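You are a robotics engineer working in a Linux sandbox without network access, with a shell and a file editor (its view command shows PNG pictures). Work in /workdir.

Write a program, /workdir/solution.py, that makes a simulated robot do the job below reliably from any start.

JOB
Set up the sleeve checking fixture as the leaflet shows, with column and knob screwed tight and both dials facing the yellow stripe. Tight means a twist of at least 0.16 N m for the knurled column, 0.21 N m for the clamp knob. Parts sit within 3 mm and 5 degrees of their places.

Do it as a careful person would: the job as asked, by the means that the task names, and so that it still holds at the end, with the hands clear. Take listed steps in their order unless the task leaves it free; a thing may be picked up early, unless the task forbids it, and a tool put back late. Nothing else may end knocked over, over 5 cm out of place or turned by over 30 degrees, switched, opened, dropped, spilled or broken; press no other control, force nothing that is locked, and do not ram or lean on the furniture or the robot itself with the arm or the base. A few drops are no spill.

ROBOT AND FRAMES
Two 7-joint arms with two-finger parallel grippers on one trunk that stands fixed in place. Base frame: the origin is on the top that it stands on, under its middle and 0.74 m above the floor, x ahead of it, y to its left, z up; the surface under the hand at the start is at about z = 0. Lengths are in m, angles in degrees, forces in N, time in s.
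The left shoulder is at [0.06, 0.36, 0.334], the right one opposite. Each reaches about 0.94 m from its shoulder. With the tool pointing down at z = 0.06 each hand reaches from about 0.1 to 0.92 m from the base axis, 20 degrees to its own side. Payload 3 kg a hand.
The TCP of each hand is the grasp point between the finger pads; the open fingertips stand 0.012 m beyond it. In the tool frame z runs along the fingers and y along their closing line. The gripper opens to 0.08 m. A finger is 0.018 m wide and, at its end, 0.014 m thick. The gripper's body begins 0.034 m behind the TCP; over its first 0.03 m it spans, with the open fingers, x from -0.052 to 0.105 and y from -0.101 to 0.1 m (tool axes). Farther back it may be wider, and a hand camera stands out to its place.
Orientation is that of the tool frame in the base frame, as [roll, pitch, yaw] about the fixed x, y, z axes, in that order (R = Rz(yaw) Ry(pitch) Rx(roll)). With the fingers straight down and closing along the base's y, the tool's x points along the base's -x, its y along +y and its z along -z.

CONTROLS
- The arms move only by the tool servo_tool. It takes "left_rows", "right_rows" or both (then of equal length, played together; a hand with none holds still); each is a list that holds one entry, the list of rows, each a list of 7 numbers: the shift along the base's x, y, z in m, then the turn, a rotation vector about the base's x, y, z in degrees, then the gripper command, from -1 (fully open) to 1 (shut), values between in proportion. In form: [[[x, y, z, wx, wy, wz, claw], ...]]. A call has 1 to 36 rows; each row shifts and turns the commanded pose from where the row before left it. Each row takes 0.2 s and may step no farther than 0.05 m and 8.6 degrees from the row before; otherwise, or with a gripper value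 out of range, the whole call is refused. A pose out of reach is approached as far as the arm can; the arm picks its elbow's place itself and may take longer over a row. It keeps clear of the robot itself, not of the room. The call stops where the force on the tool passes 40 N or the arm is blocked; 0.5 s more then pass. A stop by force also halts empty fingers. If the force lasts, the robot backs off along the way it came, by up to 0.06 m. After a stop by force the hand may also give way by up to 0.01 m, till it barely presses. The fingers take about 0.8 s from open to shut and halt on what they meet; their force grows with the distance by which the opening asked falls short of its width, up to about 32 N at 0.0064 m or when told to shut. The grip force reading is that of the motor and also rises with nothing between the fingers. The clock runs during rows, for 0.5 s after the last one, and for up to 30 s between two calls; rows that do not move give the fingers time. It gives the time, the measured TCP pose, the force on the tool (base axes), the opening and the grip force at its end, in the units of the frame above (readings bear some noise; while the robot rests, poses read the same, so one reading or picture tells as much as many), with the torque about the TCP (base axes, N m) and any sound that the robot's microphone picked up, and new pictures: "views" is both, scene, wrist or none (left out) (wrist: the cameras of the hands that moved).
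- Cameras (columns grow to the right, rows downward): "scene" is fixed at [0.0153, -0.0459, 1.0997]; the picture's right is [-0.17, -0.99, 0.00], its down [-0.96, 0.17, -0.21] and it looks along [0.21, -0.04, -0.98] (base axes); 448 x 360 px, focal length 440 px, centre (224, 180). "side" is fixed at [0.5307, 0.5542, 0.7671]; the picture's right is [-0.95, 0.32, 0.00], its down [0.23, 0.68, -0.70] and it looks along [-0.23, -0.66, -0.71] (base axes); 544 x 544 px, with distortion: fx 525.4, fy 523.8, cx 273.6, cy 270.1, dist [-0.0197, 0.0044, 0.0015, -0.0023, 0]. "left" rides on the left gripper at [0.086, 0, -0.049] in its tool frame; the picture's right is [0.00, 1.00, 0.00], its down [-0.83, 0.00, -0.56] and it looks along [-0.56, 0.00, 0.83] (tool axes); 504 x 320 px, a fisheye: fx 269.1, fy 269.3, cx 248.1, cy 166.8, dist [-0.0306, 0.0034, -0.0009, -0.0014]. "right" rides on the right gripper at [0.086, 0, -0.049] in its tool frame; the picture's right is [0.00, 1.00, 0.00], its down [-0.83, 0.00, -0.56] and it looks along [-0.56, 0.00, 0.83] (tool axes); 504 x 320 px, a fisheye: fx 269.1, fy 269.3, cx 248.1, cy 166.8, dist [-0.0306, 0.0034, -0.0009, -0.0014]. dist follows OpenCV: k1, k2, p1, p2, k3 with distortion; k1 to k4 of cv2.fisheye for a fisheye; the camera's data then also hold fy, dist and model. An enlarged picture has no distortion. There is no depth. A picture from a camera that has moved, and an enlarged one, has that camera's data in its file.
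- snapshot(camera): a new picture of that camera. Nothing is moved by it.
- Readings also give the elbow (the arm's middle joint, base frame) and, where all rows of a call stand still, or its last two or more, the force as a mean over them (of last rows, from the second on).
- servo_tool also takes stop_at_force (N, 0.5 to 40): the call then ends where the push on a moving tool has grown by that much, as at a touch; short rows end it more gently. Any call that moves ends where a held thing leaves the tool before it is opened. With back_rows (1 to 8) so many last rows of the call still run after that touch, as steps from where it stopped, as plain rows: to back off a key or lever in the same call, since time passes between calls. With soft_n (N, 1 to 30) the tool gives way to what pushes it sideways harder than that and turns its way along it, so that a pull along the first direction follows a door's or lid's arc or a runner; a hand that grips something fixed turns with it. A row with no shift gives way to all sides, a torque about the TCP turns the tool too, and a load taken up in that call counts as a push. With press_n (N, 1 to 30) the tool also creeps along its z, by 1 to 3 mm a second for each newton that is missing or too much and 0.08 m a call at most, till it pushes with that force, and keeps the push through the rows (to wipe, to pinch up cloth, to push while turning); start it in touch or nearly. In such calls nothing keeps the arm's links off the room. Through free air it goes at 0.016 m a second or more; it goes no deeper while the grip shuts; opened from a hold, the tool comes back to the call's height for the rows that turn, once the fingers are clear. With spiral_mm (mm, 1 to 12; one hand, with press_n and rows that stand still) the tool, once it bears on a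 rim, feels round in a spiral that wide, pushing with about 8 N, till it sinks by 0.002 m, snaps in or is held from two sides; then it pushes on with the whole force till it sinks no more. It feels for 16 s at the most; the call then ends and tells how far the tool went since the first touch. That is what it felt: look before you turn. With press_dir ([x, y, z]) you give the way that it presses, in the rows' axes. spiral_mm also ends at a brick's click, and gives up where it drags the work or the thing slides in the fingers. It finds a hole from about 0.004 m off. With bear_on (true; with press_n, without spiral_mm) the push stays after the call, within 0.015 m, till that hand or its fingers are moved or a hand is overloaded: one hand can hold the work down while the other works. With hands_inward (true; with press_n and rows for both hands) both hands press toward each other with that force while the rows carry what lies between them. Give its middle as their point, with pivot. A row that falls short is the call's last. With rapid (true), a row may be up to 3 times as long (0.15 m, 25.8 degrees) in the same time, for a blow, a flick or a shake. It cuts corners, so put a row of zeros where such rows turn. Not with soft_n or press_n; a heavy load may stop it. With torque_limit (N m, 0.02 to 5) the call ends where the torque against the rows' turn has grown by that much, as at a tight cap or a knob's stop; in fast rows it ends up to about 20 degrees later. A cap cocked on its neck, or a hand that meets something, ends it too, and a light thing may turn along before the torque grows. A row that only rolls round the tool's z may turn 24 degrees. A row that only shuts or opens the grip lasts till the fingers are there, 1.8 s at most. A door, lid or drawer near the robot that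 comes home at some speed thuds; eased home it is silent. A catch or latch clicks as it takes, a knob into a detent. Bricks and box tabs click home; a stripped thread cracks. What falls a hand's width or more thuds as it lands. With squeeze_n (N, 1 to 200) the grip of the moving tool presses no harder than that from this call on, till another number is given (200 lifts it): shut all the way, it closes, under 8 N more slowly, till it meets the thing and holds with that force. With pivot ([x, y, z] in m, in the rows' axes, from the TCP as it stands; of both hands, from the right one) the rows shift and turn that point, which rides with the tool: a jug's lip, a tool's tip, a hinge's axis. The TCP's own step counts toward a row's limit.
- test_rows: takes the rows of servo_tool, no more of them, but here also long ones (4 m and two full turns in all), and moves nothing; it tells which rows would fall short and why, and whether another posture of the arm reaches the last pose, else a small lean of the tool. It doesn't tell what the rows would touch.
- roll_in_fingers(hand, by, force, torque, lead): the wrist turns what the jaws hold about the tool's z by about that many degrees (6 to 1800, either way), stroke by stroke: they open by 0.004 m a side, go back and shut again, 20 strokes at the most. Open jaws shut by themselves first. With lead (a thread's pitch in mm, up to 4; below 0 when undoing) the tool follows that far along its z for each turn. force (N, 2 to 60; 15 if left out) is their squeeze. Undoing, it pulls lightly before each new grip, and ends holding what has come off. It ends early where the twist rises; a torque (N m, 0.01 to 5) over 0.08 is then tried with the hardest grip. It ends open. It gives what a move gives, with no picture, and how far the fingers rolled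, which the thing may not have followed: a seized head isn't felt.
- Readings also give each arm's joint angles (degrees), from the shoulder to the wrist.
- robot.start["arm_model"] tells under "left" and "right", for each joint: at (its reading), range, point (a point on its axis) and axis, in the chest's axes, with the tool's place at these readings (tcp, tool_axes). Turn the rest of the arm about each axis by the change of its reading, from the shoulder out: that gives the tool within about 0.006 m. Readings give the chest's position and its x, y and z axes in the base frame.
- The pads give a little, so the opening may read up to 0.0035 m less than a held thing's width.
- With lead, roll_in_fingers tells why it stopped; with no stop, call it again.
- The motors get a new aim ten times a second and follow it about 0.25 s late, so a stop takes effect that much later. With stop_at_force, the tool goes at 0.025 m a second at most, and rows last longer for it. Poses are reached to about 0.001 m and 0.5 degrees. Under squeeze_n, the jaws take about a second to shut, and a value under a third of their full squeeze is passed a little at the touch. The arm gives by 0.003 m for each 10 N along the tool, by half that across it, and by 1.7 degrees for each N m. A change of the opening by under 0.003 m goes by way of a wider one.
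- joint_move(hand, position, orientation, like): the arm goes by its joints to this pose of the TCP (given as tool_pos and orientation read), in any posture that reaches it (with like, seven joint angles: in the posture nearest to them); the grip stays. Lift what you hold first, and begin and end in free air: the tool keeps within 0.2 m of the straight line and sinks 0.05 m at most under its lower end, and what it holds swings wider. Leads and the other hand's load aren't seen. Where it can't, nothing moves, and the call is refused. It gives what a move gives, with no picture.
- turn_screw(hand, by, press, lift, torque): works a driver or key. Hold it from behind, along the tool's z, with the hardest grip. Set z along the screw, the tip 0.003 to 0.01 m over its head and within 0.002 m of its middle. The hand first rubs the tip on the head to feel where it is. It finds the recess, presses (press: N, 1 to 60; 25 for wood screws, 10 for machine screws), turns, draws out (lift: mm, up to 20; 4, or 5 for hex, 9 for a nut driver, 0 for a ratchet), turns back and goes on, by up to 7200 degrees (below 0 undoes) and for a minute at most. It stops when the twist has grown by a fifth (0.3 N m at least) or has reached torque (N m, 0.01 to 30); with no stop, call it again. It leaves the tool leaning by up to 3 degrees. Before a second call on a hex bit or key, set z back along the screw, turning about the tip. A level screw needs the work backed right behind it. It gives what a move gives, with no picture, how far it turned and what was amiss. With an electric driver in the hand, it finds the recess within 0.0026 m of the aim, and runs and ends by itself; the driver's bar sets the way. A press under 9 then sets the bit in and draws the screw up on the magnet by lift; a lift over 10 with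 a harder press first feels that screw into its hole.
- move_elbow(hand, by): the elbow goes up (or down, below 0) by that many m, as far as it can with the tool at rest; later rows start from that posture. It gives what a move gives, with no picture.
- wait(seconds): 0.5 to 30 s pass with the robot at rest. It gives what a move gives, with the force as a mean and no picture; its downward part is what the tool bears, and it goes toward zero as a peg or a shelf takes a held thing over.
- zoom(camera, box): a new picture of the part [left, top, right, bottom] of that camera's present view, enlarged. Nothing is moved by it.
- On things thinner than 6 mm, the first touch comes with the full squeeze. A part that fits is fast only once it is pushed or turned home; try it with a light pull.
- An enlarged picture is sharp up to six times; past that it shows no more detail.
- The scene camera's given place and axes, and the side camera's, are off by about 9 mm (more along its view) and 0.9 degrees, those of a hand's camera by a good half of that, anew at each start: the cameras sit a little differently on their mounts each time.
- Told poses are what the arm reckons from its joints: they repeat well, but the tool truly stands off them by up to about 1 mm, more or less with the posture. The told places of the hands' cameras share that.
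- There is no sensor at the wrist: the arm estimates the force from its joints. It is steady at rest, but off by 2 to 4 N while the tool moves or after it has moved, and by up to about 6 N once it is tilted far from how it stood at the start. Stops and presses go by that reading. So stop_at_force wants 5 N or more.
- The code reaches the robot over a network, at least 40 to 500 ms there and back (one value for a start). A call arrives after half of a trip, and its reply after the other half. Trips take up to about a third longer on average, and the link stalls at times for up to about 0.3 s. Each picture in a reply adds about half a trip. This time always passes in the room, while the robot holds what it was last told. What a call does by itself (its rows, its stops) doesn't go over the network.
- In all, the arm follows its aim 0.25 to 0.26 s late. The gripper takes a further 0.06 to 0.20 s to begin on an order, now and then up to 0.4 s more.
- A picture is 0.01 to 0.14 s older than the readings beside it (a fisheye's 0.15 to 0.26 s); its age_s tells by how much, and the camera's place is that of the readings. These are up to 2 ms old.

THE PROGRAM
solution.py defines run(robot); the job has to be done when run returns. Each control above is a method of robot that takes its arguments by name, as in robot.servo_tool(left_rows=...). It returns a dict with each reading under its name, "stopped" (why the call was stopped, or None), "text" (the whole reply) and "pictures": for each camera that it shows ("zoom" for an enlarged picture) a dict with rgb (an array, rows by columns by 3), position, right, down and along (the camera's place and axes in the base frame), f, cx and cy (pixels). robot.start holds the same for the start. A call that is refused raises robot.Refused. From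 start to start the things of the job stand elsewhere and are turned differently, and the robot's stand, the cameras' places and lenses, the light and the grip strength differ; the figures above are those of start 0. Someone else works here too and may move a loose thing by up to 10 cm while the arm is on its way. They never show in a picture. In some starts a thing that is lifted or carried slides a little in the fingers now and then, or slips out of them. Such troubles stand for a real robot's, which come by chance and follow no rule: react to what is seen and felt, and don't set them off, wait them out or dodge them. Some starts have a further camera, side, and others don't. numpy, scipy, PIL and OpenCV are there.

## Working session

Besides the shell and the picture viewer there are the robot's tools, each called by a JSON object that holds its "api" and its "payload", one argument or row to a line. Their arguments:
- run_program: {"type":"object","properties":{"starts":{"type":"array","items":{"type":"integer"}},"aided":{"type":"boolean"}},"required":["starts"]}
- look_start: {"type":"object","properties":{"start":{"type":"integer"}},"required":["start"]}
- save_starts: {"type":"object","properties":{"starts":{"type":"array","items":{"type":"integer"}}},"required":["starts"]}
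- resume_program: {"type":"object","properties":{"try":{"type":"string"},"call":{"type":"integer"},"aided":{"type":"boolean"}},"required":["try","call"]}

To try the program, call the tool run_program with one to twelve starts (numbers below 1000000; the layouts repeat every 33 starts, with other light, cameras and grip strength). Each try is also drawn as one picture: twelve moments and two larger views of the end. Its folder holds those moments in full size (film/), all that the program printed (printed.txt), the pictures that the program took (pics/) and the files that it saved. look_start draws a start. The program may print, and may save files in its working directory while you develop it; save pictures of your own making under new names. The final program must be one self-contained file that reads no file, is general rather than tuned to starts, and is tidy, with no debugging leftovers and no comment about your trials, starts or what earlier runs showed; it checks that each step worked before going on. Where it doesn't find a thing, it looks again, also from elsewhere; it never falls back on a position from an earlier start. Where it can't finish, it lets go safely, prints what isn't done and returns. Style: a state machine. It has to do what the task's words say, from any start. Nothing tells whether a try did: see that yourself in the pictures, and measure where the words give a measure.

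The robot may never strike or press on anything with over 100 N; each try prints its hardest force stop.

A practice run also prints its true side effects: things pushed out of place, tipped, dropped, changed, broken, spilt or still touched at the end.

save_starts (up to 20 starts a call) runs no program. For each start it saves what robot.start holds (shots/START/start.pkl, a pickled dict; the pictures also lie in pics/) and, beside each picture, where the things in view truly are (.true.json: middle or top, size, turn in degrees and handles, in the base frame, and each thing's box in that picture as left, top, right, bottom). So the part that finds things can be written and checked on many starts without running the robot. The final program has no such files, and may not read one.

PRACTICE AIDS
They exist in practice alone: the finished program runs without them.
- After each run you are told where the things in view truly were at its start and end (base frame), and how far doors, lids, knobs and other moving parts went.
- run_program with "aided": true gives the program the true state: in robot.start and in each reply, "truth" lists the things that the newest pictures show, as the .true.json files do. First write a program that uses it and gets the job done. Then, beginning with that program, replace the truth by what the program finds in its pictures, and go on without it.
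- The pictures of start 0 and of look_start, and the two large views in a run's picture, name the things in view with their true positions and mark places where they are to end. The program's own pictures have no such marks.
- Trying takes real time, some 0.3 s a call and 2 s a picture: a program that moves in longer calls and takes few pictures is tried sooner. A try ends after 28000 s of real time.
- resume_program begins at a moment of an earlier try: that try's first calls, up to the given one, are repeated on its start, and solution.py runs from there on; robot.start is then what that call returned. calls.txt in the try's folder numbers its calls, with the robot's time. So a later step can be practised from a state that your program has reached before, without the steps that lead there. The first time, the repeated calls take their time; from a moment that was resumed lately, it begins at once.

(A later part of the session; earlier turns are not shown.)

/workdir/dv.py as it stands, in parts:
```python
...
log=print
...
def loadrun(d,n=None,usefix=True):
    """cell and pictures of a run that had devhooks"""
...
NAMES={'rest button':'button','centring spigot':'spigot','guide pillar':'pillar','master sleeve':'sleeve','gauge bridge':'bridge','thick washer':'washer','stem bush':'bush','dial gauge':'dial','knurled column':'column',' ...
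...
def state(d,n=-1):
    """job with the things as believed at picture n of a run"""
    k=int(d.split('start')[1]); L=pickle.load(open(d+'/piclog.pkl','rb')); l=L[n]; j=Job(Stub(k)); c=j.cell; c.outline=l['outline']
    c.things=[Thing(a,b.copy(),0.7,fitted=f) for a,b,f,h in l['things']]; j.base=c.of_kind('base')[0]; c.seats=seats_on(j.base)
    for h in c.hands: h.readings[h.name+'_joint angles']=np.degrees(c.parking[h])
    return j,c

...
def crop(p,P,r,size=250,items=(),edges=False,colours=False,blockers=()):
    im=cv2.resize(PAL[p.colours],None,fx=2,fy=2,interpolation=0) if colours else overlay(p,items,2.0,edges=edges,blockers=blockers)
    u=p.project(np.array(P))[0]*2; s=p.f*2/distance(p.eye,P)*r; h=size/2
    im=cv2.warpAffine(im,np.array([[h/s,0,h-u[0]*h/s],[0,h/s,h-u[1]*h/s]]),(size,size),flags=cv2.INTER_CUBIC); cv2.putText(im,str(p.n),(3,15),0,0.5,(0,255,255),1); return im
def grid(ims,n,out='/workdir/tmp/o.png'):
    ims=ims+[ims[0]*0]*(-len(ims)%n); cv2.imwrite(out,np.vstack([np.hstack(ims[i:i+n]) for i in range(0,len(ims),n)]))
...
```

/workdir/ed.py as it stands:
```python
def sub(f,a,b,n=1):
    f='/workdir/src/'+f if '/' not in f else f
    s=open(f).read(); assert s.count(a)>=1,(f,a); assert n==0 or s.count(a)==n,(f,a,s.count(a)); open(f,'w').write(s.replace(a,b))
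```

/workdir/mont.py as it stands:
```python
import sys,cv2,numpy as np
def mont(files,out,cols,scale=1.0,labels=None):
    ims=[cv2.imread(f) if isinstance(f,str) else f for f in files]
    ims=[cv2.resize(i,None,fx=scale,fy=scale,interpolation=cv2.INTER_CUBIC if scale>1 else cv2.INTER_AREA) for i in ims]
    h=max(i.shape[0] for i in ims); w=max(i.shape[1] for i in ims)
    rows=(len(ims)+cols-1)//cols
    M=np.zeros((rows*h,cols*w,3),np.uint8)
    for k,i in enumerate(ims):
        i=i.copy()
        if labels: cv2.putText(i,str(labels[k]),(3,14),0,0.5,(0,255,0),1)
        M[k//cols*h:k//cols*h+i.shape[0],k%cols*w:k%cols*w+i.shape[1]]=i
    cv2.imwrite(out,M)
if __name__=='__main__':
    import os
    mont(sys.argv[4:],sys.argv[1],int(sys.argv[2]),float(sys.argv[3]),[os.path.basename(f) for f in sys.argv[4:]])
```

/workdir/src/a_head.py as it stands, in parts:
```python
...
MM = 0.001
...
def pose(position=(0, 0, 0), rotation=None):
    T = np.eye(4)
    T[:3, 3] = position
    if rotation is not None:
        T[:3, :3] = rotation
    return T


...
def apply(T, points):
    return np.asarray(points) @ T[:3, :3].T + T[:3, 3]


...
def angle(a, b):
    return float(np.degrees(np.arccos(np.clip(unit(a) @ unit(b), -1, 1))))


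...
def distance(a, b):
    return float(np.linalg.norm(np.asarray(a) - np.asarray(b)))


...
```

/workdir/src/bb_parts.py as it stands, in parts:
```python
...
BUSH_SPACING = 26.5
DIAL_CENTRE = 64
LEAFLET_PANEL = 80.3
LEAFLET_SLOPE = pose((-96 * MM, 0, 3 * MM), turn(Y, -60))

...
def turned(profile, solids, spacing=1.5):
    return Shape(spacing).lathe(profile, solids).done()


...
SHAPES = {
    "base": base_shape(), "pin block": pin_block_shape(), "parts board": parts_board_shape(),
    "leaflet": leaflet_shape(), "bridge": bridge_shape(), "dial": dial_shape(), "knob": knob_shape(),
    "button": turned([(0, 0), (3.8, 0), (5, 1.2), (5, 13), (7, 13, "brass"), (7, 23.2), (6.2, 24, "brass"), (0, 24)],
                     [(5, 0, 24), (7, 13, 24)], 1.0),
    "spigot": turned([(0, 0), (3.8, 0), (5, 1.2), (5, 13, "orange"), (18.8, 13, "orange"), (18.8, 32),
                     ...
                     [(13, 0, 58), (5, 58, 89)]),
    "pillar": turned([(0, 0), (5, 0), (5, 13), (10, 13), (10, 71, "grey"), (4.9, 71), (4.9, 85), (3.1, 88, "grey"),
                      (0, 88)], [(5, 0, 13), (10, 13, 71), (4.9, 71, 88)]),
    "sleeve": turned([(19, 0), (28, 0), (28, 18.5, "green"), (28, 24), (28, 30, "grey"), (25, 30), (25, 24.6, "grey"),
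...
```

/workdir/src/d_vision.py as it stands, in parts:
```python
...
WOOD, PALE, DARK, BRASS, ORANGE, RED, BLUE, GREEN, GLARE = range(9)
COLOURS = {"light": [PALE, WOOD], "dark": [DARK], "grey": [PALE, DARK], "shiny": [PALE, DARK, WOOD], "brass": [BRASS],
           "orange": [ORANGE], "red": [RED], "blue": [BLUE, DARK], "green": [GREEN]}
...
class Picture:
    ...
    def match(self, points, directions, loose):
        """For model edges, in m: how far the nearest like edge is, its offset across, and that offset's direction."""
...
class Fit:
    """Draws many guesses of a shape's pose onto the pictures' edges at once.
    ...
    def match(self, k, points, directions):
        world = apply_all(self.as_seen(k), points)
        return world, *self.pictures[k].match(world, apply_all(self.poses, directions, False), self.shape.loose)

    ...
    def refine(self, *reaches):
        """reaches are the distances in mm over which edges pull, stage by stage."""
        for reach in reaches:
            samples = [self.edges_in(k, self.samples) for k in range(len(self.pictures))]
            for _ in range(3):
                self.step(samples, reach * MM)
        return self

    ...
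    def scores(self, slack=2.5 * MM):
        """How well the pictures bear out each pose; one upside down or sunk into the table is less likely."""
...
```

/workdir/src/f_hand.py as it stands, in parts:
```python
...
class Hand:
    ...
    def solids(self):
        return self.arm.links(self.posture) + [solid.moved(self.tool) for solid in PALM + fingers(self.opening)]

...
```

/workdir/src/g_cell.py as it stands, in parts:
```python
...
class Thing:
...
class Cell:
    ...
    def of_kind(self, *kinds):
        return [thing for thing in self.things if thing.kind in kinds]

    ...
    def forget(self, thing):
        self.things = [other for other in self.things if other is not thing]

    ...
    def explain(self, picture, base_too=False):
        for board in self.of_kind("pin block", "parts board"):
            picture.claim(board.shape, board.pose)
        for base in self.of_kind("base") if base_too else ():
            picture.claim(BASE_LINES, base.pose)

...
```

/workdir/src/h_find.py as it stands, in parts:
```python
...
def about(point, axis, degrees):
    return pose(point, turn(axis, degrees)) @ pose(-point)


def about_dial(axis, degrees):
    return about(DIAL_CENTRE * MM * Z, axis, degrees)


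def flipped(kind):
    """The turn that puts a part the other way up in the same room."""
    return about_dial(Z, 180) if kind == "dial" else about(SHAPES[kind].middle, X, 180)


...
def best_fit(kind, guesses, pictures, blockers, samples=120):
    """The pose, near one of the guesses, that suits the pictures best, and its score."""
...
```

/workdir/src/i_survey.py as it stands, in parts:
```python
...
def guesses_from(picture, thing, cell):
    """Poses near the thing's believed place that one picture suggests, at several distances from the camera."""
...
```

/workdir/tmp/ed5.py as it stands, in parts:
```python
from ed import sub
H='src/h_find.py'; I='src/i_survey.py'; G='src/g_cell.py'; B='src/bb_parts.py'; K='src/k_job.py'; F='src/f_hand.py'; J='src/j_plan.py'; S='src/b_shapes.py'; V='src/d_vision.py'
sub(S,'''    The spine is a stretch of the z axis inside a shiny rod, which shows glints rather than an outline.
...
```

```bash
cd /workdir && export PYTHONPATH=.:$PYTHONPATH OMP_NUM_THREADS=1 OPENBLAS_NUM_THREADS=1 && sed -n 352,366p runs/051_start360/log.txt | cut -c1-190; grep -n "sleeve" runs/051_start331/log.txt | cut -c1-190 | head -30; cat src/d_vision.py | sed -n 175,324p; cat > tmp/g2.py <<'E'
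from dv import *
d='runs/051_start360'; ns=[236,237,243,244,245,246,247,248,249,250]
c,pics=loadrun(d,ns)
ims=[crop(p,p.target,0.06,320) for p in pics]
grid(ims,5)
E
python3 tmp/g2.py
```

```text
CARRY pillar t=2018 real=1873 cpu=330
      exc left joint_move it found no way there; nothing moved
      exc left joint_move it found no way there; nothing moved
      exc left joint_move it found no way there; nothing moved
    hold pillar [0.9 0.  0.2] [-0.   1.1 -0.2] 0.73 248 19.4 tilt 1.1 | truth err [ 0.  -0.1  4.9] tilt 179 yaw 143.0
INSERT pillar t=2036 real=1885 cpu=331
    hold pillar [ 1.1 -0.   1.7] [0.  4.6 0.1] 0.76 249 19.4 tilt 4.7 | truth err [-1.1  1.4  5. ] tilt 180 yaw 143.0
    shift base [ 0.2 -0.1  0.1] 0.68 249
    down 2.5 drop 0.0 [ 0.1 -0.5] [-3.1 -1.6  0.9]
    beside 0.7 0.1
CHECK pillar t=2052 real=1894 cpu=331
    shift base [-0.2  0.1 -0. ] 0.51 250
    seated pillar [ 0.6 -0.4  1.7] 0.6 0.63 [0.91] [250] | truth err [-0.  -0.1  5.5] tilt 180 yaw 144.0
CHOOSE pillar t=2058 real=1899 cpu=332
EXAMINE sleeve t=2058 real=1899 cpu=332
2:   drop kinds {np.str_('sleeve'), np.str_('column'), np.str_('pillar')}
28: candidate sleeve 0.61 [0.137 0.114 0.014] | truth err [ 0.2  0.6 -0.8] tilt 0 yaw -20.0
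29:  examine sleeve 0.67 [0.137 0.114 0.014] -> [0.1369 0.1139 0.0147] tilt 0 [51, 52] [51, 52] False | truth err [-0.1  0.9 -0.3] tilt 0 yaw -20.0
210:EXAMINE sleeve t=1095 real=1160 cpu=165
211:  examine sleeve 0.67 [0.137 0.114 0.015] -> [0.137  0.1139 0.0145] tilt 0 [120, 121] [120, 121] False | truth err [ 0.   0.9 -0.5] tilt 0 yaw -20.0
212:PLAN sleeve t=1104 real=1168 cpu=167
213:TAKE sleeve t=1104 real=1169 cpu=168
215:    shift sleeve [-0.2 -0.1  0. ] 0.62 122
217:CARRY sleeve t=1128 real=1184 cpu=169
218:   DROP sleeve [0.341 0.172 0.174]
219:      exc right servo_tool the sleeve slipped out of the fingers
220:   !! CARRY the sleeve slipped out of the fingers
221:RECOVER sleeve t=1138 real=1193 cpu=169
222:CHOOSE sleeve t=1140 real=1193 cpu=169
223:SEARCH sleeve t=1140 real=1193 cpu=169
224: candidate sleeve 0.73 [0.334 0.181 0.054] | truth err [0.7 0.5 1.9] tilt 22 yaw 130.0
225:  examine sleeve 0.64 [0.334 0.181 0.054] -> [0.3341 0.1813 0.052 ] tilt 22 [132, 133] [132, 133] True | truth err [ 1.1  0.3 -0. ] tilt 22 yaw 130.0
226: candidate sleeve 0.35 [0.339 0.171 0.051] | truth err [ 6.4 -9.5 -1.1] tilt 22 yaw 130.0
227:  examine sleeve 0.14 [0.339 0.171 0.051] -> [0.3404 0.1816 0.0457] tilt 32 [135, 136] [135, 136] True | truth err [ 7.4  0.6 -6.3] tilt 22 yaw 130.0
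228: candidate sleeve 0.35 [0.344 0.174 0.032] | truth err [ 10.7  -7.1 -20.4] tilt 22 yaw 130.0
229:  examine sleeve 0.61 [0.344 0.174 0.032] -> [0.3343 0.1811 0.0519] tilt 22 [160, 161] [160, 161] True | truth err [ 1.3  0.1 -0.1] tilt 22 yaw 130.0
230: candidate sleeve 0.72 [0.334 0.18  0.054] | truth err [ 0.7 -1.1  2.4] tilt 22 yaw 130.0
231:  examine sleeve 0.6 [0.334 0.18  0.054] -> [0.3342 0.1811 0.0522] tilt 22 [185, 186] [185, 186] False | truth err [1.2 0.1 0.2] tilt 22 yaw 130.0
232:CHOOSE sleeve t=1540 real=1475 cpu=215
233:EXAMINE sleeve t=1540 real=1475 cpu=215
234:  examine sleeve 0.61 [0.334 0.181 0.052] -> [0.3339 0.1811 0.0519] tilt 22 [187, 188] [187, 188] True | truth err [ 0.9  0.1 -0.1] tilt 22 yaw 130.0
235:CHOOSE sleeve t=1554 real=1487 cpu=218
236:SEARCH sleeve t=1554 real=1487 cpu=218
237: candidate sleeve 0.73 [0.334 0.181 0.053] | truth err [0.9 0.2 1.2] tilt 22 yaw 130.0
238:  examine sleeve 0.64 [0.334 0.181 0.053] -> [0.3342 0.1814 0.052 ] tilt 22 [199, 200] [199, 200] True | truth err [ 1.2  0.4 -0. ] tilt 22 yaw 130.0
# ---------------------------------------------------------------- fitting shapes to pictures

EDGE_ERROR = 0.14 * MM
FREE = (20, 20, 8, 30, 30, 30)
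LEVEL = (20, 20, 0.02, 0.01, 0.01, 30)
FIXED = (0.02, 0.02, 0.02, 0.01, 0.01, 0.01)
FAINT_FIT, GOOD_FIT, FAIR_FIT, CLEAR_FIT = 0.3, 0.4, 0.48, 0.6


class Fit:
    """Draws many guesses of a shape's pose onto the pictures' edges at once.

    spread tells how far the truth may lie from a guess, in mm and degrees along and about the axes
    of frame. Each picture may be off as a whole by a little; that shift is fitted too.
    """

    colour_credit = 0.2

    def __init__(self, shape, guesses, pictures, blockers=(), spread=FREE, frame=np.eye(3), samples=120):
        self.shape, self.pictures, self.blockers, self.samples = shape, list(pictures), list(blockers), samples
        self.guesses = np.array(guesses)
        self.poses = self.guesses.copy()
        self.shifts = np.zeros((len(self.poses), len(self.pictures), 3))
        spread = np.r_[np.multiply(spread[:3], MM), np.radians(spread[3:])]
        both = np.kron(np.eye(2), frame)
        self.trust = both @ np.diag(spread ** -2.0) @ both.T

    def middles(self, poses):
        return poses[:, :3, :3] @ self.shape.middle + poses[:, :3, 3]

    def as_seen(self, k):
        poses = self.poses.copy()
        poses[:, :3, 3] += self.shifts[:, k]
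        return poses

    def local_eye(self, k):
        return np.einsum("hji,hj->hi", self.poses[:, :3, :3], self.pictures[k].eye - self.poses[:, :3, 3])

    def edges_in(self, k, count):
        """Edge samples that picture k should show of each pose, and their weights; all of them would sum to 1."""
        shape, eye = self.shape, self.local_eye(k)
        one, other = (eye @ n.T > dot(shape.points, n) for n in (shape.one, shape.other))
        weight = np.where(one != other, 1.0, one * shape.crease)
        chosen = np.argsort(weight == 0, axis=1, kind="stable")[:, :min(count, (weight > 0).sum(axis=1).max() + 1)]
        weight, points = np.take_along_axis(weight, chosen, axis=1), shape.points[chosen]
        weight[shape.hides_own(points, eye[:, None])] = 0
        weight /= weight.sum(axis=1, keepdims=True) + 1e-9
        return points, shape.directions[chosen], weight * self.pictures[k].shows(apply_all(self.as_seen(k), points),
                                                                                 self.blockers)

    def match(self, k, points, directions):
        world = apply_all(self.as_seen(k), points)
        return world, *self.pictures[k].match(world, apply_all(self.poses, directions, False), self.shape.loose)

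    def pixel_size(self, k):
        return np.linalg.norm(self.middles(self.poses) - self.pictures[k].eye, axis=1)[:, None] / self.pictures[k].f

    def refine(self, *reaches):
        """reaches are the distances in mm over which edges pull, stage by stage."""
        for reach in reaches:
            samples = [self.edges_in(k, self.samples) for k in range(len(self.pictures))]
            for _ in range(3):
                self.step(samples, reach * MM)
        return self

    def step(self, samples, reach):
        middles = self.middles(self.poses)
        back = np.hstack([self.middles(self.guesses) - middles,
                          rotation_vector(self.guesses[:, :3, :3] @ self.poses[:, :3, :3].transpose(0, 2, 1))])
        damping = np.diag(np.r_[np.ones(3), np.full(3, self.shape.radius ** 2)]) * 0.3 / reach ** 2
        A, b = np.tile(self.trust + damping, (len(middles), 1, 1)), back @ self.trust
        eliminated = []
        for k, (points, directions, weight) in enumerate(samples):
            world, away, across, slope = self.match(k, points, directions)
            J = np.concatenate([slope, np.cross(world - middles[:, None], slope)], axis=-1)
            weight = weight / (1 + away ** 2 / (reach ** 2 + self.pixel_size(k) ** 2)) ** 2 / EDGE_ERROR ** 2
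            H = (J * weight[..., None]).transpose(0, 2, 1) @ J
            g = np.einsum("hnk,hn->hk", J, weight * across)
            firmness = self.pictures[k].doubt ** -2
            give = np.linalg.inv(H[:, :3, :3] + firmness * np.eye(3))
            own = (give @ (g[:, :3] - firmness * self.shifts[:, k])[..., None])[..., 0]
            A += H - H[:, :, :3] @ give @ H[:, :3]
            b += g - (H[:, :, :3] @ own[..., None])[..., 0]
            eliminated.append((own, give @ H[:, :3]))
        step = np.linalg.solve(A, b[..., None])
        for k, (own, coupling) in enumerate(eliminated):
            self.shifts[:, k] += own - (coupling @ step)[..., 0]
        self.poses[:, :3, :3] = Rotation.from_rotvec(step[:, 3:, 0]).as_matrix() @ self.poses[:, :3, :3]
        self.poses[:, :3, 3] = middles + step[:, :3, 0] - self.poses[:, :3, :3] @ self.shape.middle

    def edge_scores(self, slack=2.5 * MM):
        """For each pose: the share of its visible edges that is found, and how many whole views that rests on."""
        found, seen = np.zeros((2, len(self.poses)))
        for k in range(len(self.pictures)):
            points, directions, weight = self.edges_in(k, 2 * self.samples)
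            away = self.match(k, points, directions)[1]
            close = np.exp(-0.5 * away ** 2 / (self.pixel_size(k) ** 2 + (0.2 * MM) ** 2))
            found += (weight * close).sum(axis=1) / (1 + (np.linalg.norm(self.shifts[:, k], axis=1) / slack) ** 4)
            seen += weight.sum(axis=1)
        return found / (seen + 0.15), seen

    def colour_scores(self):
        """For each pose: the share of its visible faces that has the right colour."""
        right, seen = np.full((2, len(self.poses)), 1e-3)
        for k, picture in enumerate(self.pictures):
            eye = self.local_eye(k)[:, None]
            for colour, (points, normals) in self.shape.patches.items():
                facing = dot(unit(eye - points), normals)
                local = np.broadcast_to(points, (len(eye), *points.shape))
                world = apply_all(self.as_seen(k), local)
                classes = picture.colours[picture.index(picture.project(world)[0])]
                weight = facing * ((facing > 0.3) & ~self.shape.hides_own(local, eye) & (classes != GLARE)
                                   & picture.shows(world, self.blockers))
                right += (weight * np.isin(classes, COLOURS[colour])).sum(axis=1)
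                seen += weight.sum(axis=1)
        return right / seen

    def line_scores(self, points, directions, reach, edged):
        """For each pose: the share of a visible line that has an edge within reach or, if not edged, has none."""
        right, seen = np.ones((2, len(self.poses)))
        points = np.tile(points, (len(self.poses), 1, 1))
        for k, picture in enumerate(self.pictures if points.size else ()):
            world, away, _, _ = self.match(k, points, np.broadcast_to(directions, points.shape))
            shown = picture.shows(world, self.blockers) & ~self.shape.hides_own(points, self.local_eye(k)[:, None])
            right += (shown & ((away < reach) == edged)).sum(axis=1)
            seen += shown.sum(axis=1)
        return right / seen

    def scores(self, slack=2.5 * MM):
        """How well the pictures bear out each pose; one upside down or sunk into the table is less likely."""
        on_its_head = self.poses[:, 2, 2] < -0.7
        lowest = (self.poses[:, 2, :3] @ self.shape.points[:200].T).min(axis=1) + self.poses[:, 2, 3]
        spine = self.line_scores(self.shape.spine, Z, 2.5 * MM, True)
        blank = self.line_scores(self.shape.blank, unit(np.cross(Z, self.shape.blank)), 1.5 * MM, False)
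        return (self.edge_scores(slack)[0] * np.minimum(1.0, self.colour_credit + self.colour_scores())
                * (0.7 + 0.3 * spine) * np.minimum(1.0, 0.6 + 0.5 * blank) * (1 - 0.1 * on_its_head)
                * np.interp(lowest, [-25 * MM, -8 * MM], [0.5, 1.0]))

    def keep(self, count, slack=2.5 * MM):
        """Keeps the best poses, best first."""
        self.score = self.scores(slack)
        best = np.argsort(-self.score)[:count]
        self.guesses, self.poses, self.shifts, self.score = (
            values[best] for values in (self.guesses, self.poses, self.shifts, self.score))
        return self


class CloseFit(Fit):
    """A fit of a thing whose place is already known; seen from close by, gloss may hide much of its colour."""
    colour_credit = 0.55
```

View /workdir/tmp/o.png

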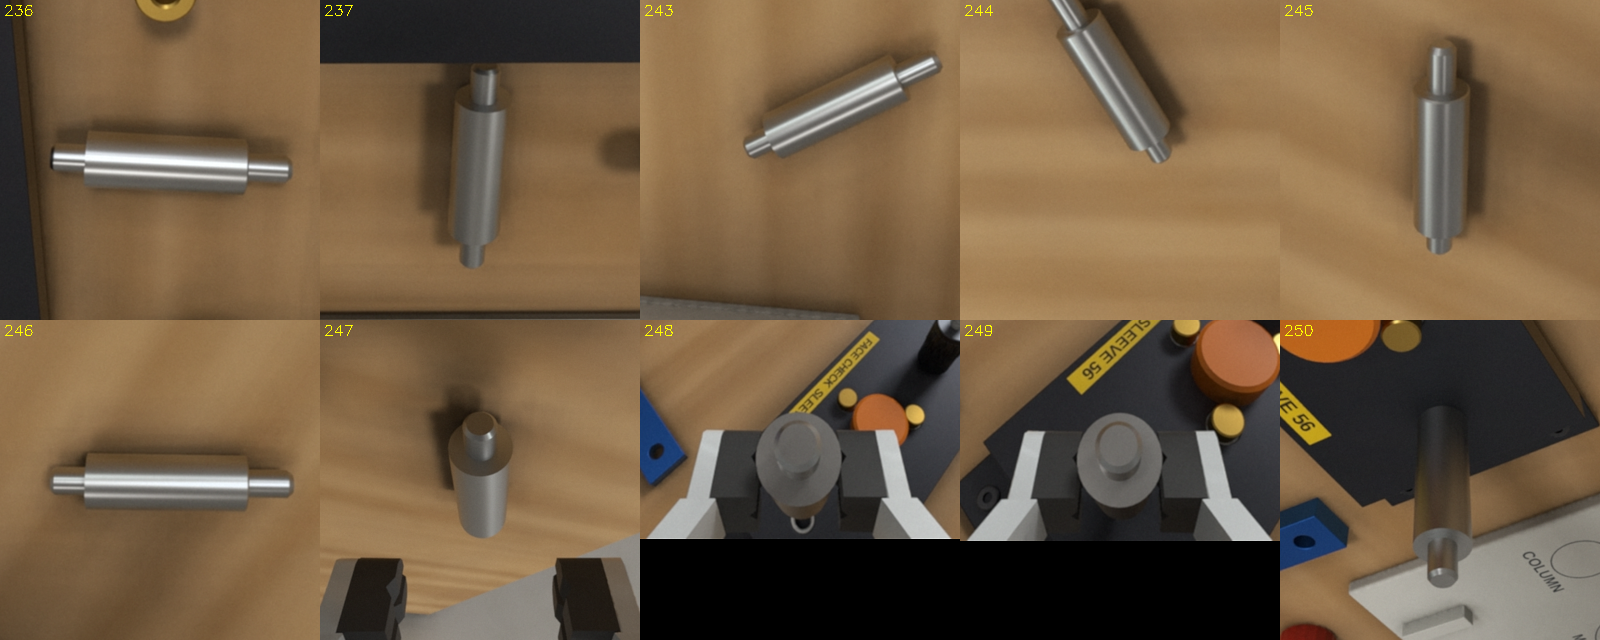

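```bash
cd /workdir && export PYTHONPATH=.:$PYTHONPATH OMP_NUM_THREADS=1 OPENBLAS_NUM_THREADS=1 && cat > tmp/g3.py <<'E'
from dv import *
import dv,re
def both(d,ns,truthrot=None):
    c,pics=loadrun(d,ns); j,cc=state(d,ns[0]); L=pickle.load(open(d+'/piclog.pkl','rb'))
    for p in pics: cc.explain(p,True)
    S=SHAPES['pillar']; m=pics[0].target
    for t in cc.of_kind('pillar'): cc.forget(t)
    th=Thing('pillar',pose(m)@pose(-S.middle))
    g=[]
    for p in pics: g+=guesses_from(p,th,cc)
    if not g: print(ns,'no guesses'); return
    T,s=best_fit('pillar',g,pics,cc.solids(),250)
    tr=min((t for t in L[ns[-1]]['truth'] if NAMES.get(t['name'])=='pillar'),key=lambda t:distance(t['centre'],m))
    f=Fit(S,[T,T@about(42*MM*Z,X,180)],pics,cc.solids(),samples=250).refine(1.5,.7)
    sc=f.scores(); e=[((apply(P,S.middle)-tr['centre'])@T[:3,2]*1e3).round(1) for P in f.poses]
    print(d[5:],ns,round(s,2),'tilt',round(angle(T[:3,2],Z)),'true',tr['tilt'],'axial err',e,'scores',sc.round(3))
if __name__=='__main__':
  for f in sorted(glob.glob('runs/04[89]_*/log.txt')+glob.glob('runs/051_*/log.txt')):
    for l in open(f):
        m=re.match(r'\s+examine pillar ([\d.]+) .*\] \[(\d+), (\d+)\] \w+ \| truth err \[(.*?)\] tilt (\d+)',l)
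        if m and float(m[1])>0.42 and 30<int(m[5])<150 and np.abs(np.array(m[4].split(),float)).max()<20: both(f[:-8],[int(m[2]),int(m[3])])
E
time python3 tmp/g3.py
```

```text
051_start340 [124, 125] 0.64 tilt 91 true 90 axial err [np.float64(-1.0), np.float64(-5.1)] scores [0.679 0.219]
051_start340 [126, 127] 0.4 tilt 102 true 90 axial err [np.float64(8.0), np.float64(4.0)] scores [0.404 0.301]
051_start356 [194, 195] 0.66 tilt 90 true 90 axial err [np.float64(0.2), np.float64(-3.7)] scores [0.656 0.628]
051_start356 [196, 197] 0.65 tilt 90 true 90 axial err [np.float64(0.5), np.float64(-3.5)] scores [0.655 0.628]
051_start360 [138, 140] 0.52 tilt 90 true 90 axial err [np.float64(4.4), np.float64(0.4)] scores [0.519 0.564]
051_start360 [155, 158] 0.56 tilt 90 true 90 axial err [np.float64(-0.0), np.float64(-3.9)] scores [0.561 0.353]
051_start360 [162, 163] 0.36 tilt 89 true 90 axial err [np.float64(21.2), np.float64(17.2)] scores [0.353 0.369]
051_start360 [236, 237] 0.55 tilt 89 true 90 axial err [np.float64(-0.2), np.float64(-4.1)] scores [0.608 0.429]
051_start360 [240, 241] 0.49 tilt 95 true 90 axial err [np.float64(-1.6), np.float64(-5.5)] scores [0.515 0.227]
051_start360 [243, 244] 0.64 tilt 90 true 90 axial err [np.float64(5.0), np.float64(0.9)] scores [0.635 0.358]
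051_start360 [245, 246] 0.64 tilt 90 true 90 axial err [np.float64(5.1), np.float64(1.1)] scores [0.642 0.266]
real	0m30.046s
user	0m28.481s
sys	0m0.457s
```

```bash
cd /workdir && grep -n "COLOURS" -A3 src/d_vision.py | head -12; grep -n "def lathe" -A42 src/b_shapes.py; grep -n "def done" -A24 src/b_shapes.py; grep -n "millimetre(\|ground_under(\|resting(\|flipped(" src/*.py | cut -c1-150
```

```text
8:COLOURS = {"light": [PALE, WOOD], "dark": [DARK], "grey": [PALE, DARK], "shiny": [PALE, DARK, WOOD], "brass": [BRASS],
9-           "orange": [ORANGE], "red": [RED], "blue": [BLUE, DARK], "green": [GREEN]}
10-
11-
--
288:                right += (weight * np.isin(classes, COLOURS[colour])).sum(axis=1)
289-                seen += weight.sum(axis=1)
290-        return right / seen
291-
164:    def lathe(self, profile, solids, frame=np.eye(4), crease=0.5):
165-        """A turned body. The profile goes (radius, height, colour from here on) outward, up and inward."""
166-        self.solids += [cylinder(r, (low, high)).moved(frame) for r, low, high in solids]
167-        corners = np.array([corner[:2] for corner in profile], float)
168-        steps = np.diff(corners, axis=0)
169-        normals = unit(np.column_stack([steps[:, 1], -steps[:, 0]]))
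170-        for k, (radius, height) in enumerate(corners):
171-            if radius > 0:
172-                out = self.spokes(radius)
173-                one, other = (normals[np.clip(i, 0, len(normals) - 1)] for i in (k - 1, k))
174-                self.add_edges(frame, out * radius + Z * height, np.cross(Z, out), out * one[0] + Z * one[1],
175-                               out * other[0] + Z * other[1], crease)
176-        for corner, step, normal, entry in zip(corners, steps, normals, profile):
177-            count = int(np.linalg.norm(step) / self.spacing)
178-            for radius, height in corner + step * ((np.arange(count) + 0.5) / max(count, 1))[:, None]:
179-                out = self.spokes(radius / 2)
180-                self.add_patches(frame, out * radius + Z * height, out * normal[0] + Z * normal[1],
181-                                 entry[2] if len(entry) > 2 else None)
182-                if normal[0] > 0.99:
183-                    out = np.array([heading(a) for a in range(0, 360, 10)])
184-                    self.add_edges(frame, out * radius + Z * height, Z, out @ turn(Z, 5), out @ turn(Z, -5), 0)
185-        return self
186-
187-    def done(self):
188-        random = np.random.default_rng(0)
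189-        edges = random.permutation(np.vstack(self.edge_list))
190-        self.points, self.directions, self.one, self.other = np.split(edges[:, :12], 4, axis=1)
191-        self.crease = edges[:, 12]
192-        self.patches = {}
193-        for colour in {entry[2] for entry in self.patch_list}:
194-            chosen = [entry for entry in self.patch_list if entry[2] == colour]
195-            points, normals = (np.vstack([entry[k] for entry in chosen]) for k in (0, 1))
196-            some = random.random(len(points)) < 120 / sum(len(entry[0]) for entry in self.patch_list)
197-            self.patches[colour] = points[some], normals[some]
198-        self.middle = (self.points.min(axis=0) + self.points.max(axis=0)) / 2
199-        self.radius = np.linalg.norm(self.points - self.middle, axis=1).max()
200-        self.loose = self.radius < 0.1
201-        self.skin = np.vstack([solid.skin(max(4 * MM, self.radius / 12)) for solid in self.solids])
202-        self.balls = self.covering_balls()
203-        return self
204-
205-    def covering_balls(self):
206-        sizes = np.ptp(self.skin, axis=0)
187:    def done(self):
188-        random = np.random.default_rng(0)
189-        edges = random.permutation(np.vstack(self.edge_list))
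190-        self.points, self.directions, self.one, self.other = np.split(edges[:, :12], 4, axis=1)
191-        self.crease = edges[:, 12]
192-        self.patches = {}
193-        for colour in {entry[2] for entry in self.patch_list}:
194-            chosen = [entry for entry in self.patch_list if entry[2] == colour]
195-            points, normals = (np.vstack([entry[k] for entry in chosen]) for k in (0, 1))
196-            some = random.random(len(points)) < 120 / sum(len(entry[0]) for entry in self.patch_list)
197-            self.patches[colour] = points[some], normals[some]
198-        self.middle = (self.points.min(axis=0) + self.points.max(axis=0)) / 2
199-        self.radius = np.linalg.norm(self.points - self.middle, axis=1).max()
200-        self.loose = self.radius < 0.1
201-        self.skin = np.vstack([solid.skin(max(4 * MM, self.radius / 12)) for solid in self.solids])
202-        self.balls = self.covering_balls()
203-        return self
204-
205-    def covering_balls(self):
206-        sizes = np.ptp(self.skin, axis=0)
207-        ordered = self.skin[np.argsort(self.skin[:, sizes.argmax()])]
208-        pieces = np.array_split(ordered, int(round(sizes.max() / np.median(sizes))))
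209-        middles = [(piece.min(axis=0) + piece.max(axis=0)) / 2 for piece in pieces]
210-        return np.array([[*middle, np.linalg.norm(piece - middle, axis=1).max()]
211-                         for piece, middle in zip(pieces, middles)])
src/h_find.py:163:def ground_under(point, cell):
src/h_find.py:170:def resting(shape, rotations, anchor, picture, pixel, cell):
src/h_find.py:173:    ground = ground_under(picture.on_level(pixel, np.median(rises) + 0.01), cell)
src/h_find.py:184:def millimetre(picture):
src/h_find.py:191:    scale = millimetre(picture)
src/h_find.py:236:    scale = millimetre(picture) / 2
src/h_find.py:254:    for label in np.flatnonzero(stats[:, cv2.CC_STAT_AREA] > 250 * millimetre(picture) ** 2)[1:]:
src/h_find.py:284:                yield place, resting(shape, ANY_WAY, height * MM * Z, picture, pixel, cell)
src/h_find.py:288:            if ground_under(place, cell) > 0:
src/h_find.py:291:                              for T in resting(shape, rotations, (height + step) * MM * Z, picture, pixel, cell)]
src/h_find.py:295:            guesses = resting(shape, leans @ rim[:3, :3].T, rim[:3, 3], picture, pixel, cell)
src/h_find.py:296:            yield picture.on_level(pixel, height), guesses + [T @ flipped(kind) for T in guesses]
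src/h_find.py:307:def flipped(kind):
src/h_find.py:333:        guesses += [fit.poses[0] @ flipped(kind), *(fit.poses[0] @ pose(k * 6 * MM * X) for k in (-2, -1, 1, 2))]
src/h_find.py:345:    ground = ground_under(thing.middle, cell)
src/i_survey.py:51:    guesses = [*shaken(thing.pose, shape, 6), thing.pose @ flipped(thing.kind)]
src/j_plan.py:71:        return np.concatenate([T @ SPINS[::12], T @ flipped(kind) @ SPINS[::12]])
src/j_plan.py:73:    return np.concatenate([T @ SPINS, T @ flipped(kind) @ SPINS]) if kind == "washer" else T @ SPINS
```

```bash
cd /workdir && export PYTHONPATH=.:$PYTHONPATH OMP_NUM_THREADS=1 OPENBLAS_NUM_THREADS=1 && cat > tmp/e1.py <<'E'
from ed import sub
sub('src/d_vision.py','''        """For each pose: the share of its visible faces that has the right colour."""''','''        """For each pose: the share of its visible faces that has the right colour. Steep steel may mirror the wood."""''')
sub('src/d_vision.py','''                right += (weight * np.isin(classes, COLOURS[colour])).sum(axis=1)
''','''                mirrors = (colour == "grey") & (self.poses[:, 2, :3] @ normals.T < 0.5) & (classes == WOOD)
                right += (weight * (np.isin(classes, COLOURS[colour]) | mirrors)).sum(axis=1)
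''')
sub('src/h_find.py','''    return about_dial(Z, 180) if kind == "dial" else about(SHAPES[kind].middle, X, 180)
''','''    middle = PILLAR_CENTRE * MM * Z if kind == "pillar" else SHAPES[kind].middle
    return about_dial(Z, 180) if kind == "dial" else about(middle, X, 180)
''')
sub('src/bb_parts.py','''DIAL_CENTRE = 64
''','''DIAL_CENTRE = 64
PILLAR_CENTRE = 42
''')
sub('src/bb_parts.py','''    "pillar": turned([(0, 0), (5, 0), (5, 13), (10, 13), (10, 71, "grey"), (4.9, 71), (4.9, 85), (3.1, 88, "grey"),
                      (0, 88)], [(5, 0, 13), (10, 13, 71), (4.9, 71, 88)]),''','''    "pillar": turned([(0, 0), (3.8, 0), (5, 1.2), (5, 13), (10, 13), (10, 71, "grey"), (4.9, 71), (4.9, 85),
                      (3.1, 88, "grey"), (0, 88)], [(5, 0, 13), (10, 13, 71), (4.9, 71, 88)]),''')
E
python3 tmp/e1.py; python3 tmp/g3.py
```

```text
051_start340 [124, 125] 0.7 tilt 90 true 90 axial err [np.float64(-1.0), np.float64(-5.1)] scores [0.695 0.645]
051_start340 [126, 127] 0.7 tilt 90 true 90 axial err [np.float64(-0.9), np.float64(-4.9)] scores [0.697 0.635]
051_start356 [194, 195] 0.68 tilt 90 true 90 axial err [np.float64(0.2), np.float64(-3.8)] scores [0.678 0.616]
051_start356 [196, 197] 0.68 tilt 90 true 90 axial err [np.float64(0.4), np.float64(-3.4)] scores [0.678 0.619]
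051_start360 [138, 140] 0.58 tilt 90 true 90 axial err [np.float64(-0.4), np.float64(-4.4)] scores [0.574 0.513]
051_start360 [155, 158] 0.57 tilt 90 true 90 axial err [np.float64(0.0), np.float64(-3.8)] scores [0.571 0.545]
051_start360 [162, 163] 0.45 tilt 90 true 90 axial err [np.float64(0.1), np.float64(-3.7)] scores [0.543 0.528]
051_start360 [236, 237] 0.62 tilt 90 true 90 axial err [np.float64(-0.3), np.float64(-4.2)] scores [0.62  0.586]
051_start360 [240, 241] 0.71 tilt 90 true 90 axial err [np.float64(-1.4), np.float64(-5.3)] scores [0.707 0.642]
051_start360 [243, 244] 0.35 tilt 107 true 90 axial err [np.float64(6.2), np.float64(2.3)] scores [0.358 0.356]
051_start360 [245, 246] 0.66 tilt 90 true 90 axial err [np.float64(-1.1), np.float64(-5.0)] scores [0.662 0.626]
```

```bash
cd /workdir && export PYTHONPATH=.:$PYTHONPATH OMP_NUM_THREADS=1 OPENBLAS_NUM_THREADS=1 && grep -n "bush" runs/051_start356/log.txt | grep "candidate\|True" | cut -c1-170 | head -20; grep -n "bush" runs/051_start360/log.txt | grep "candidate\|True" | cut -c1-170 | head; grep -n "class Slip" -B6 -A12 src/*.py; grep -n "Slip(" -B8 -A3 src/f_hand.py; grep -n "def shows" -A10 src/d_vision.py;  grep -n "def on_level" -A8 src/d_vision.py
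```

```text
22: candidate bush 0.78 [0.411 0.221 0.01 ] | truth err [ 1.  -0.8  0.3] tilt 0 yaw 104.0
36: candidate bush 0.66 [0.551 0.141 0.009] | truth err [ 0.6 -2.3 -0.5] tilt 0 yaw -168.0
491: candidate bush 0.72 [0.529 0.221 0.002] | truth err [ 1.2 -3.7 -8.1] tilt 0 yaw -95.0
493: candidate bush 0.6 [0.267 0.468 0.01 ] | truth err [-260.5  242.7    0.4] tilt 0 yaw -95.0
495: candidate bush 0.5 [ 0.352 -0.146  0.024] | truth err [ 57.4 -46.8 -78. ] tilt 0 yaw 160.0
519: candidate bush 0.63 [0.457 0.188 0.009] | truth err [ 0.5 -0.7 -0.7] tilt 180 yaw 64.0
521: candidate bush 0.58 [0.449 0.193 0.018] | truth err [-7.4  4.   7.9] tilt 180 yaw 64.0
522:  examine bush 0.64 [0.449 0.193 0.018] -> [0.4568 0.1882 0.0099] tilt 179 [382, 383] [382, 383] True | truth err [ 0.8 -0.8 -0.1] tilt 180 yaw 64.0
523: candidate bush 0.5 [ 0.357 -0.151  0.014] | truth err [ 61.6 -52.5 -88.1] tilt 0 yaw 160.0
585: candidate bush 0.63 [0.602 0.303 0.014] | truth err [-1.8  2.1  4. ] tilt 180 yaw -10.0
587: candidate bush 0.34 [ 0.646 -0.353  0.01 ] | truth err [ 351.4 -253.5  -91.6] tilt 0 yaw 160.0
589: candidate bush 0.43 [ 0.304 -0.165  0.031] | truth err [  8.7 -66.3 -71.1] tilt 0 yaw 160.0
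590:  examine bush 0.16 [ 0.304 -0.165  0.031] -> [ 0.2985 -0.153   0.0244] tilt 97 [549, 550] [549, 550] True | truth err [  3.5 -54.  -77.6] tilt 0 yaw 160.0
591: candidate bush 0.55 [ 0.355 -0.15   0.018] | truth err [ 60.4 -50.8 -84.5] tilt 0 yaw 160.0
18: candidate bush 0.7 [0.438 0.12  0.01 ] | truth err [-0.8 -0.1  0.4] tilt 0 yaw -121.0
20: candidate bush 0.69 [0.196 0.126 0.009] | truth err [-0.9 -0.5 -0.8] tilt 0 yaw 81.0
548: candidate bush 0.72 [0.178 0.001 0.012] | truth err [-0.7  0.8  2.2] tilt 0 yaw -98.0
550: candidate bush 0.52 [0.41  0.136 0.032] | truth err [ 60.1  37.2 -70. ] tilt 0 yaw -55.0
552: candidate bush 0.47 [0.417 0.061 0.02 ] | truth err [ 66.9 -38.5 -82. ] tilt 0 yaw -55.0
554: candidate bush 0.38 [0.374 0.092 0.056] | truth err [ 24.2  -7.2 -46. ] tilt 0 yaw -55.0
556: candidate bush 0.49 [0.41  0.031 0.024] | truth err [ 60.3 -68.1 -77.8] tilt 0 yaw -55.0
558: candidate bush 0.49 [0.422 0.046 0.025] | truth err [ 72.1 -52.9 -77.1] tilt 0 yaw -55.0
560: candidate bush 0.49 [0.441 0.036 0.006] | truth err [ 91.2 -63.2 -95.9] tilt 0 yaw -55.0
665: candidate bush 0.72 [ 0.158 -0.001  0.006] | truth err [-0.4 -1.8 -4.1] tilt 0 yaw 7.0
src/f_hand.py-9-
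src/f_hand.py-10-
src/f_hand.py-11-class Setback(Exception):
src/f_hand.py-12-    """A move did not go as planned; the job takes stock and tries again."""
src/f_hand.py-13-
src/f_hand.py-14-
src/f_hand.py:15:class Slip(Setback):
src/f_hand.py-16-    def __init__(self, thing, place):
src/f_hand.py-17-        super().__init__(f"the {thing.kind} slipped out of the fingers")
src/f_hand.py-18-        self.thing, self.place = thing, place
src/f_hand.py-19-
src/f_hand.py-20-
src/f_hand.py-21-def loaded_hand(shape, hold):
src/f_hand.py-22-    """Balls that cover the hand and a part that it holds."""
src/f_hand.py-23-    return np.vstack([HAND_BALLS, np.column_stack([apply(hold, shape.balls[:, :3]), shape.balls[:, 3]])])
src/f_hand.py-24-
src/f_hand.py-25-
src/f_hand.py-26-class Hand:
src/f_hand.py-27-    """One arm with its gripper and camera."""
7-AIM_BELOW_AXIS = 10
8-HAND_CORNERS = np.vstack([solid.skin(25 * MM) for solid in PALM + fingers(FULL_OPENING / 2)])
9-
10-
11-class Setback(Exception):
12-    """A move did not go as planned; the job takes stock and tries again."""
13-
14-
15:class Slip(Setback):
16-    def __init__(self, thing, place):
17-        super().__init__(f"the {thing.kind} slipped out of the fingers")
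18-        self.thing, self.place = thing, place
--
58-    def solids(self):
59-        return self.arm.links(self.posture) + [solid.moved(self.tool) for solid in PALM + fingers(self.opening)]
60-
61-    def call(self, control, **arguments):
62-        reply = getattr(self.robot, control)(**arguments)
63-        self.readings.update(reply)
64-        if self.held and ("left the tool" in (reply["stopped"] or "") or not self.pinches(self.held_width)):
65-            lost, self.held = self.held, None
66:            raise Slip(lost, self.tool[:3, 3])
67-        return reply
68-
69-    def play(self, steps, **options):
93:    def shows(self, points, blockers=()):
94-        """Which points lie in the picture with nothing in front of them."""
95-        shown = self.inside(self.project(points)[0])
96-        if shown.any():
97-            near = points[shown]
98-            centre = near.mean(axis=0)
99-            radius = np.linalg.norm(near - centre, axis=1).max()
100-            hidden = np.zeros(len(near), bool)
101-            for solid in in_the_way([*self.blockers, *blockers], centre, radius, self.eye):
102-                hidden |= solid.conceals(near, self.eye)
103-            shown[shown] = ~hidden
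87:    def on_level(self, pixels, height):
88-        """Where the rays through these pixels meet a level plane."""
89-        flat = (np.asarray(pixels, float) - self.centre) / self.f
90-        rays = np.concatenate([flat, np.ones_like(flat[..., :1])], axis=-1) @ self.camera[:3, :3].T
91-        return self.eye + rays * ((height - self.eye[2]) / np.minimum(rays[..., 2:], -0.05))
92-
93-    def shows(self, points, blockers=()):
94-        """Which points lie in the picture with nothing in front of them."""
95-        shown = self.inside(self.project(points)[0])
```

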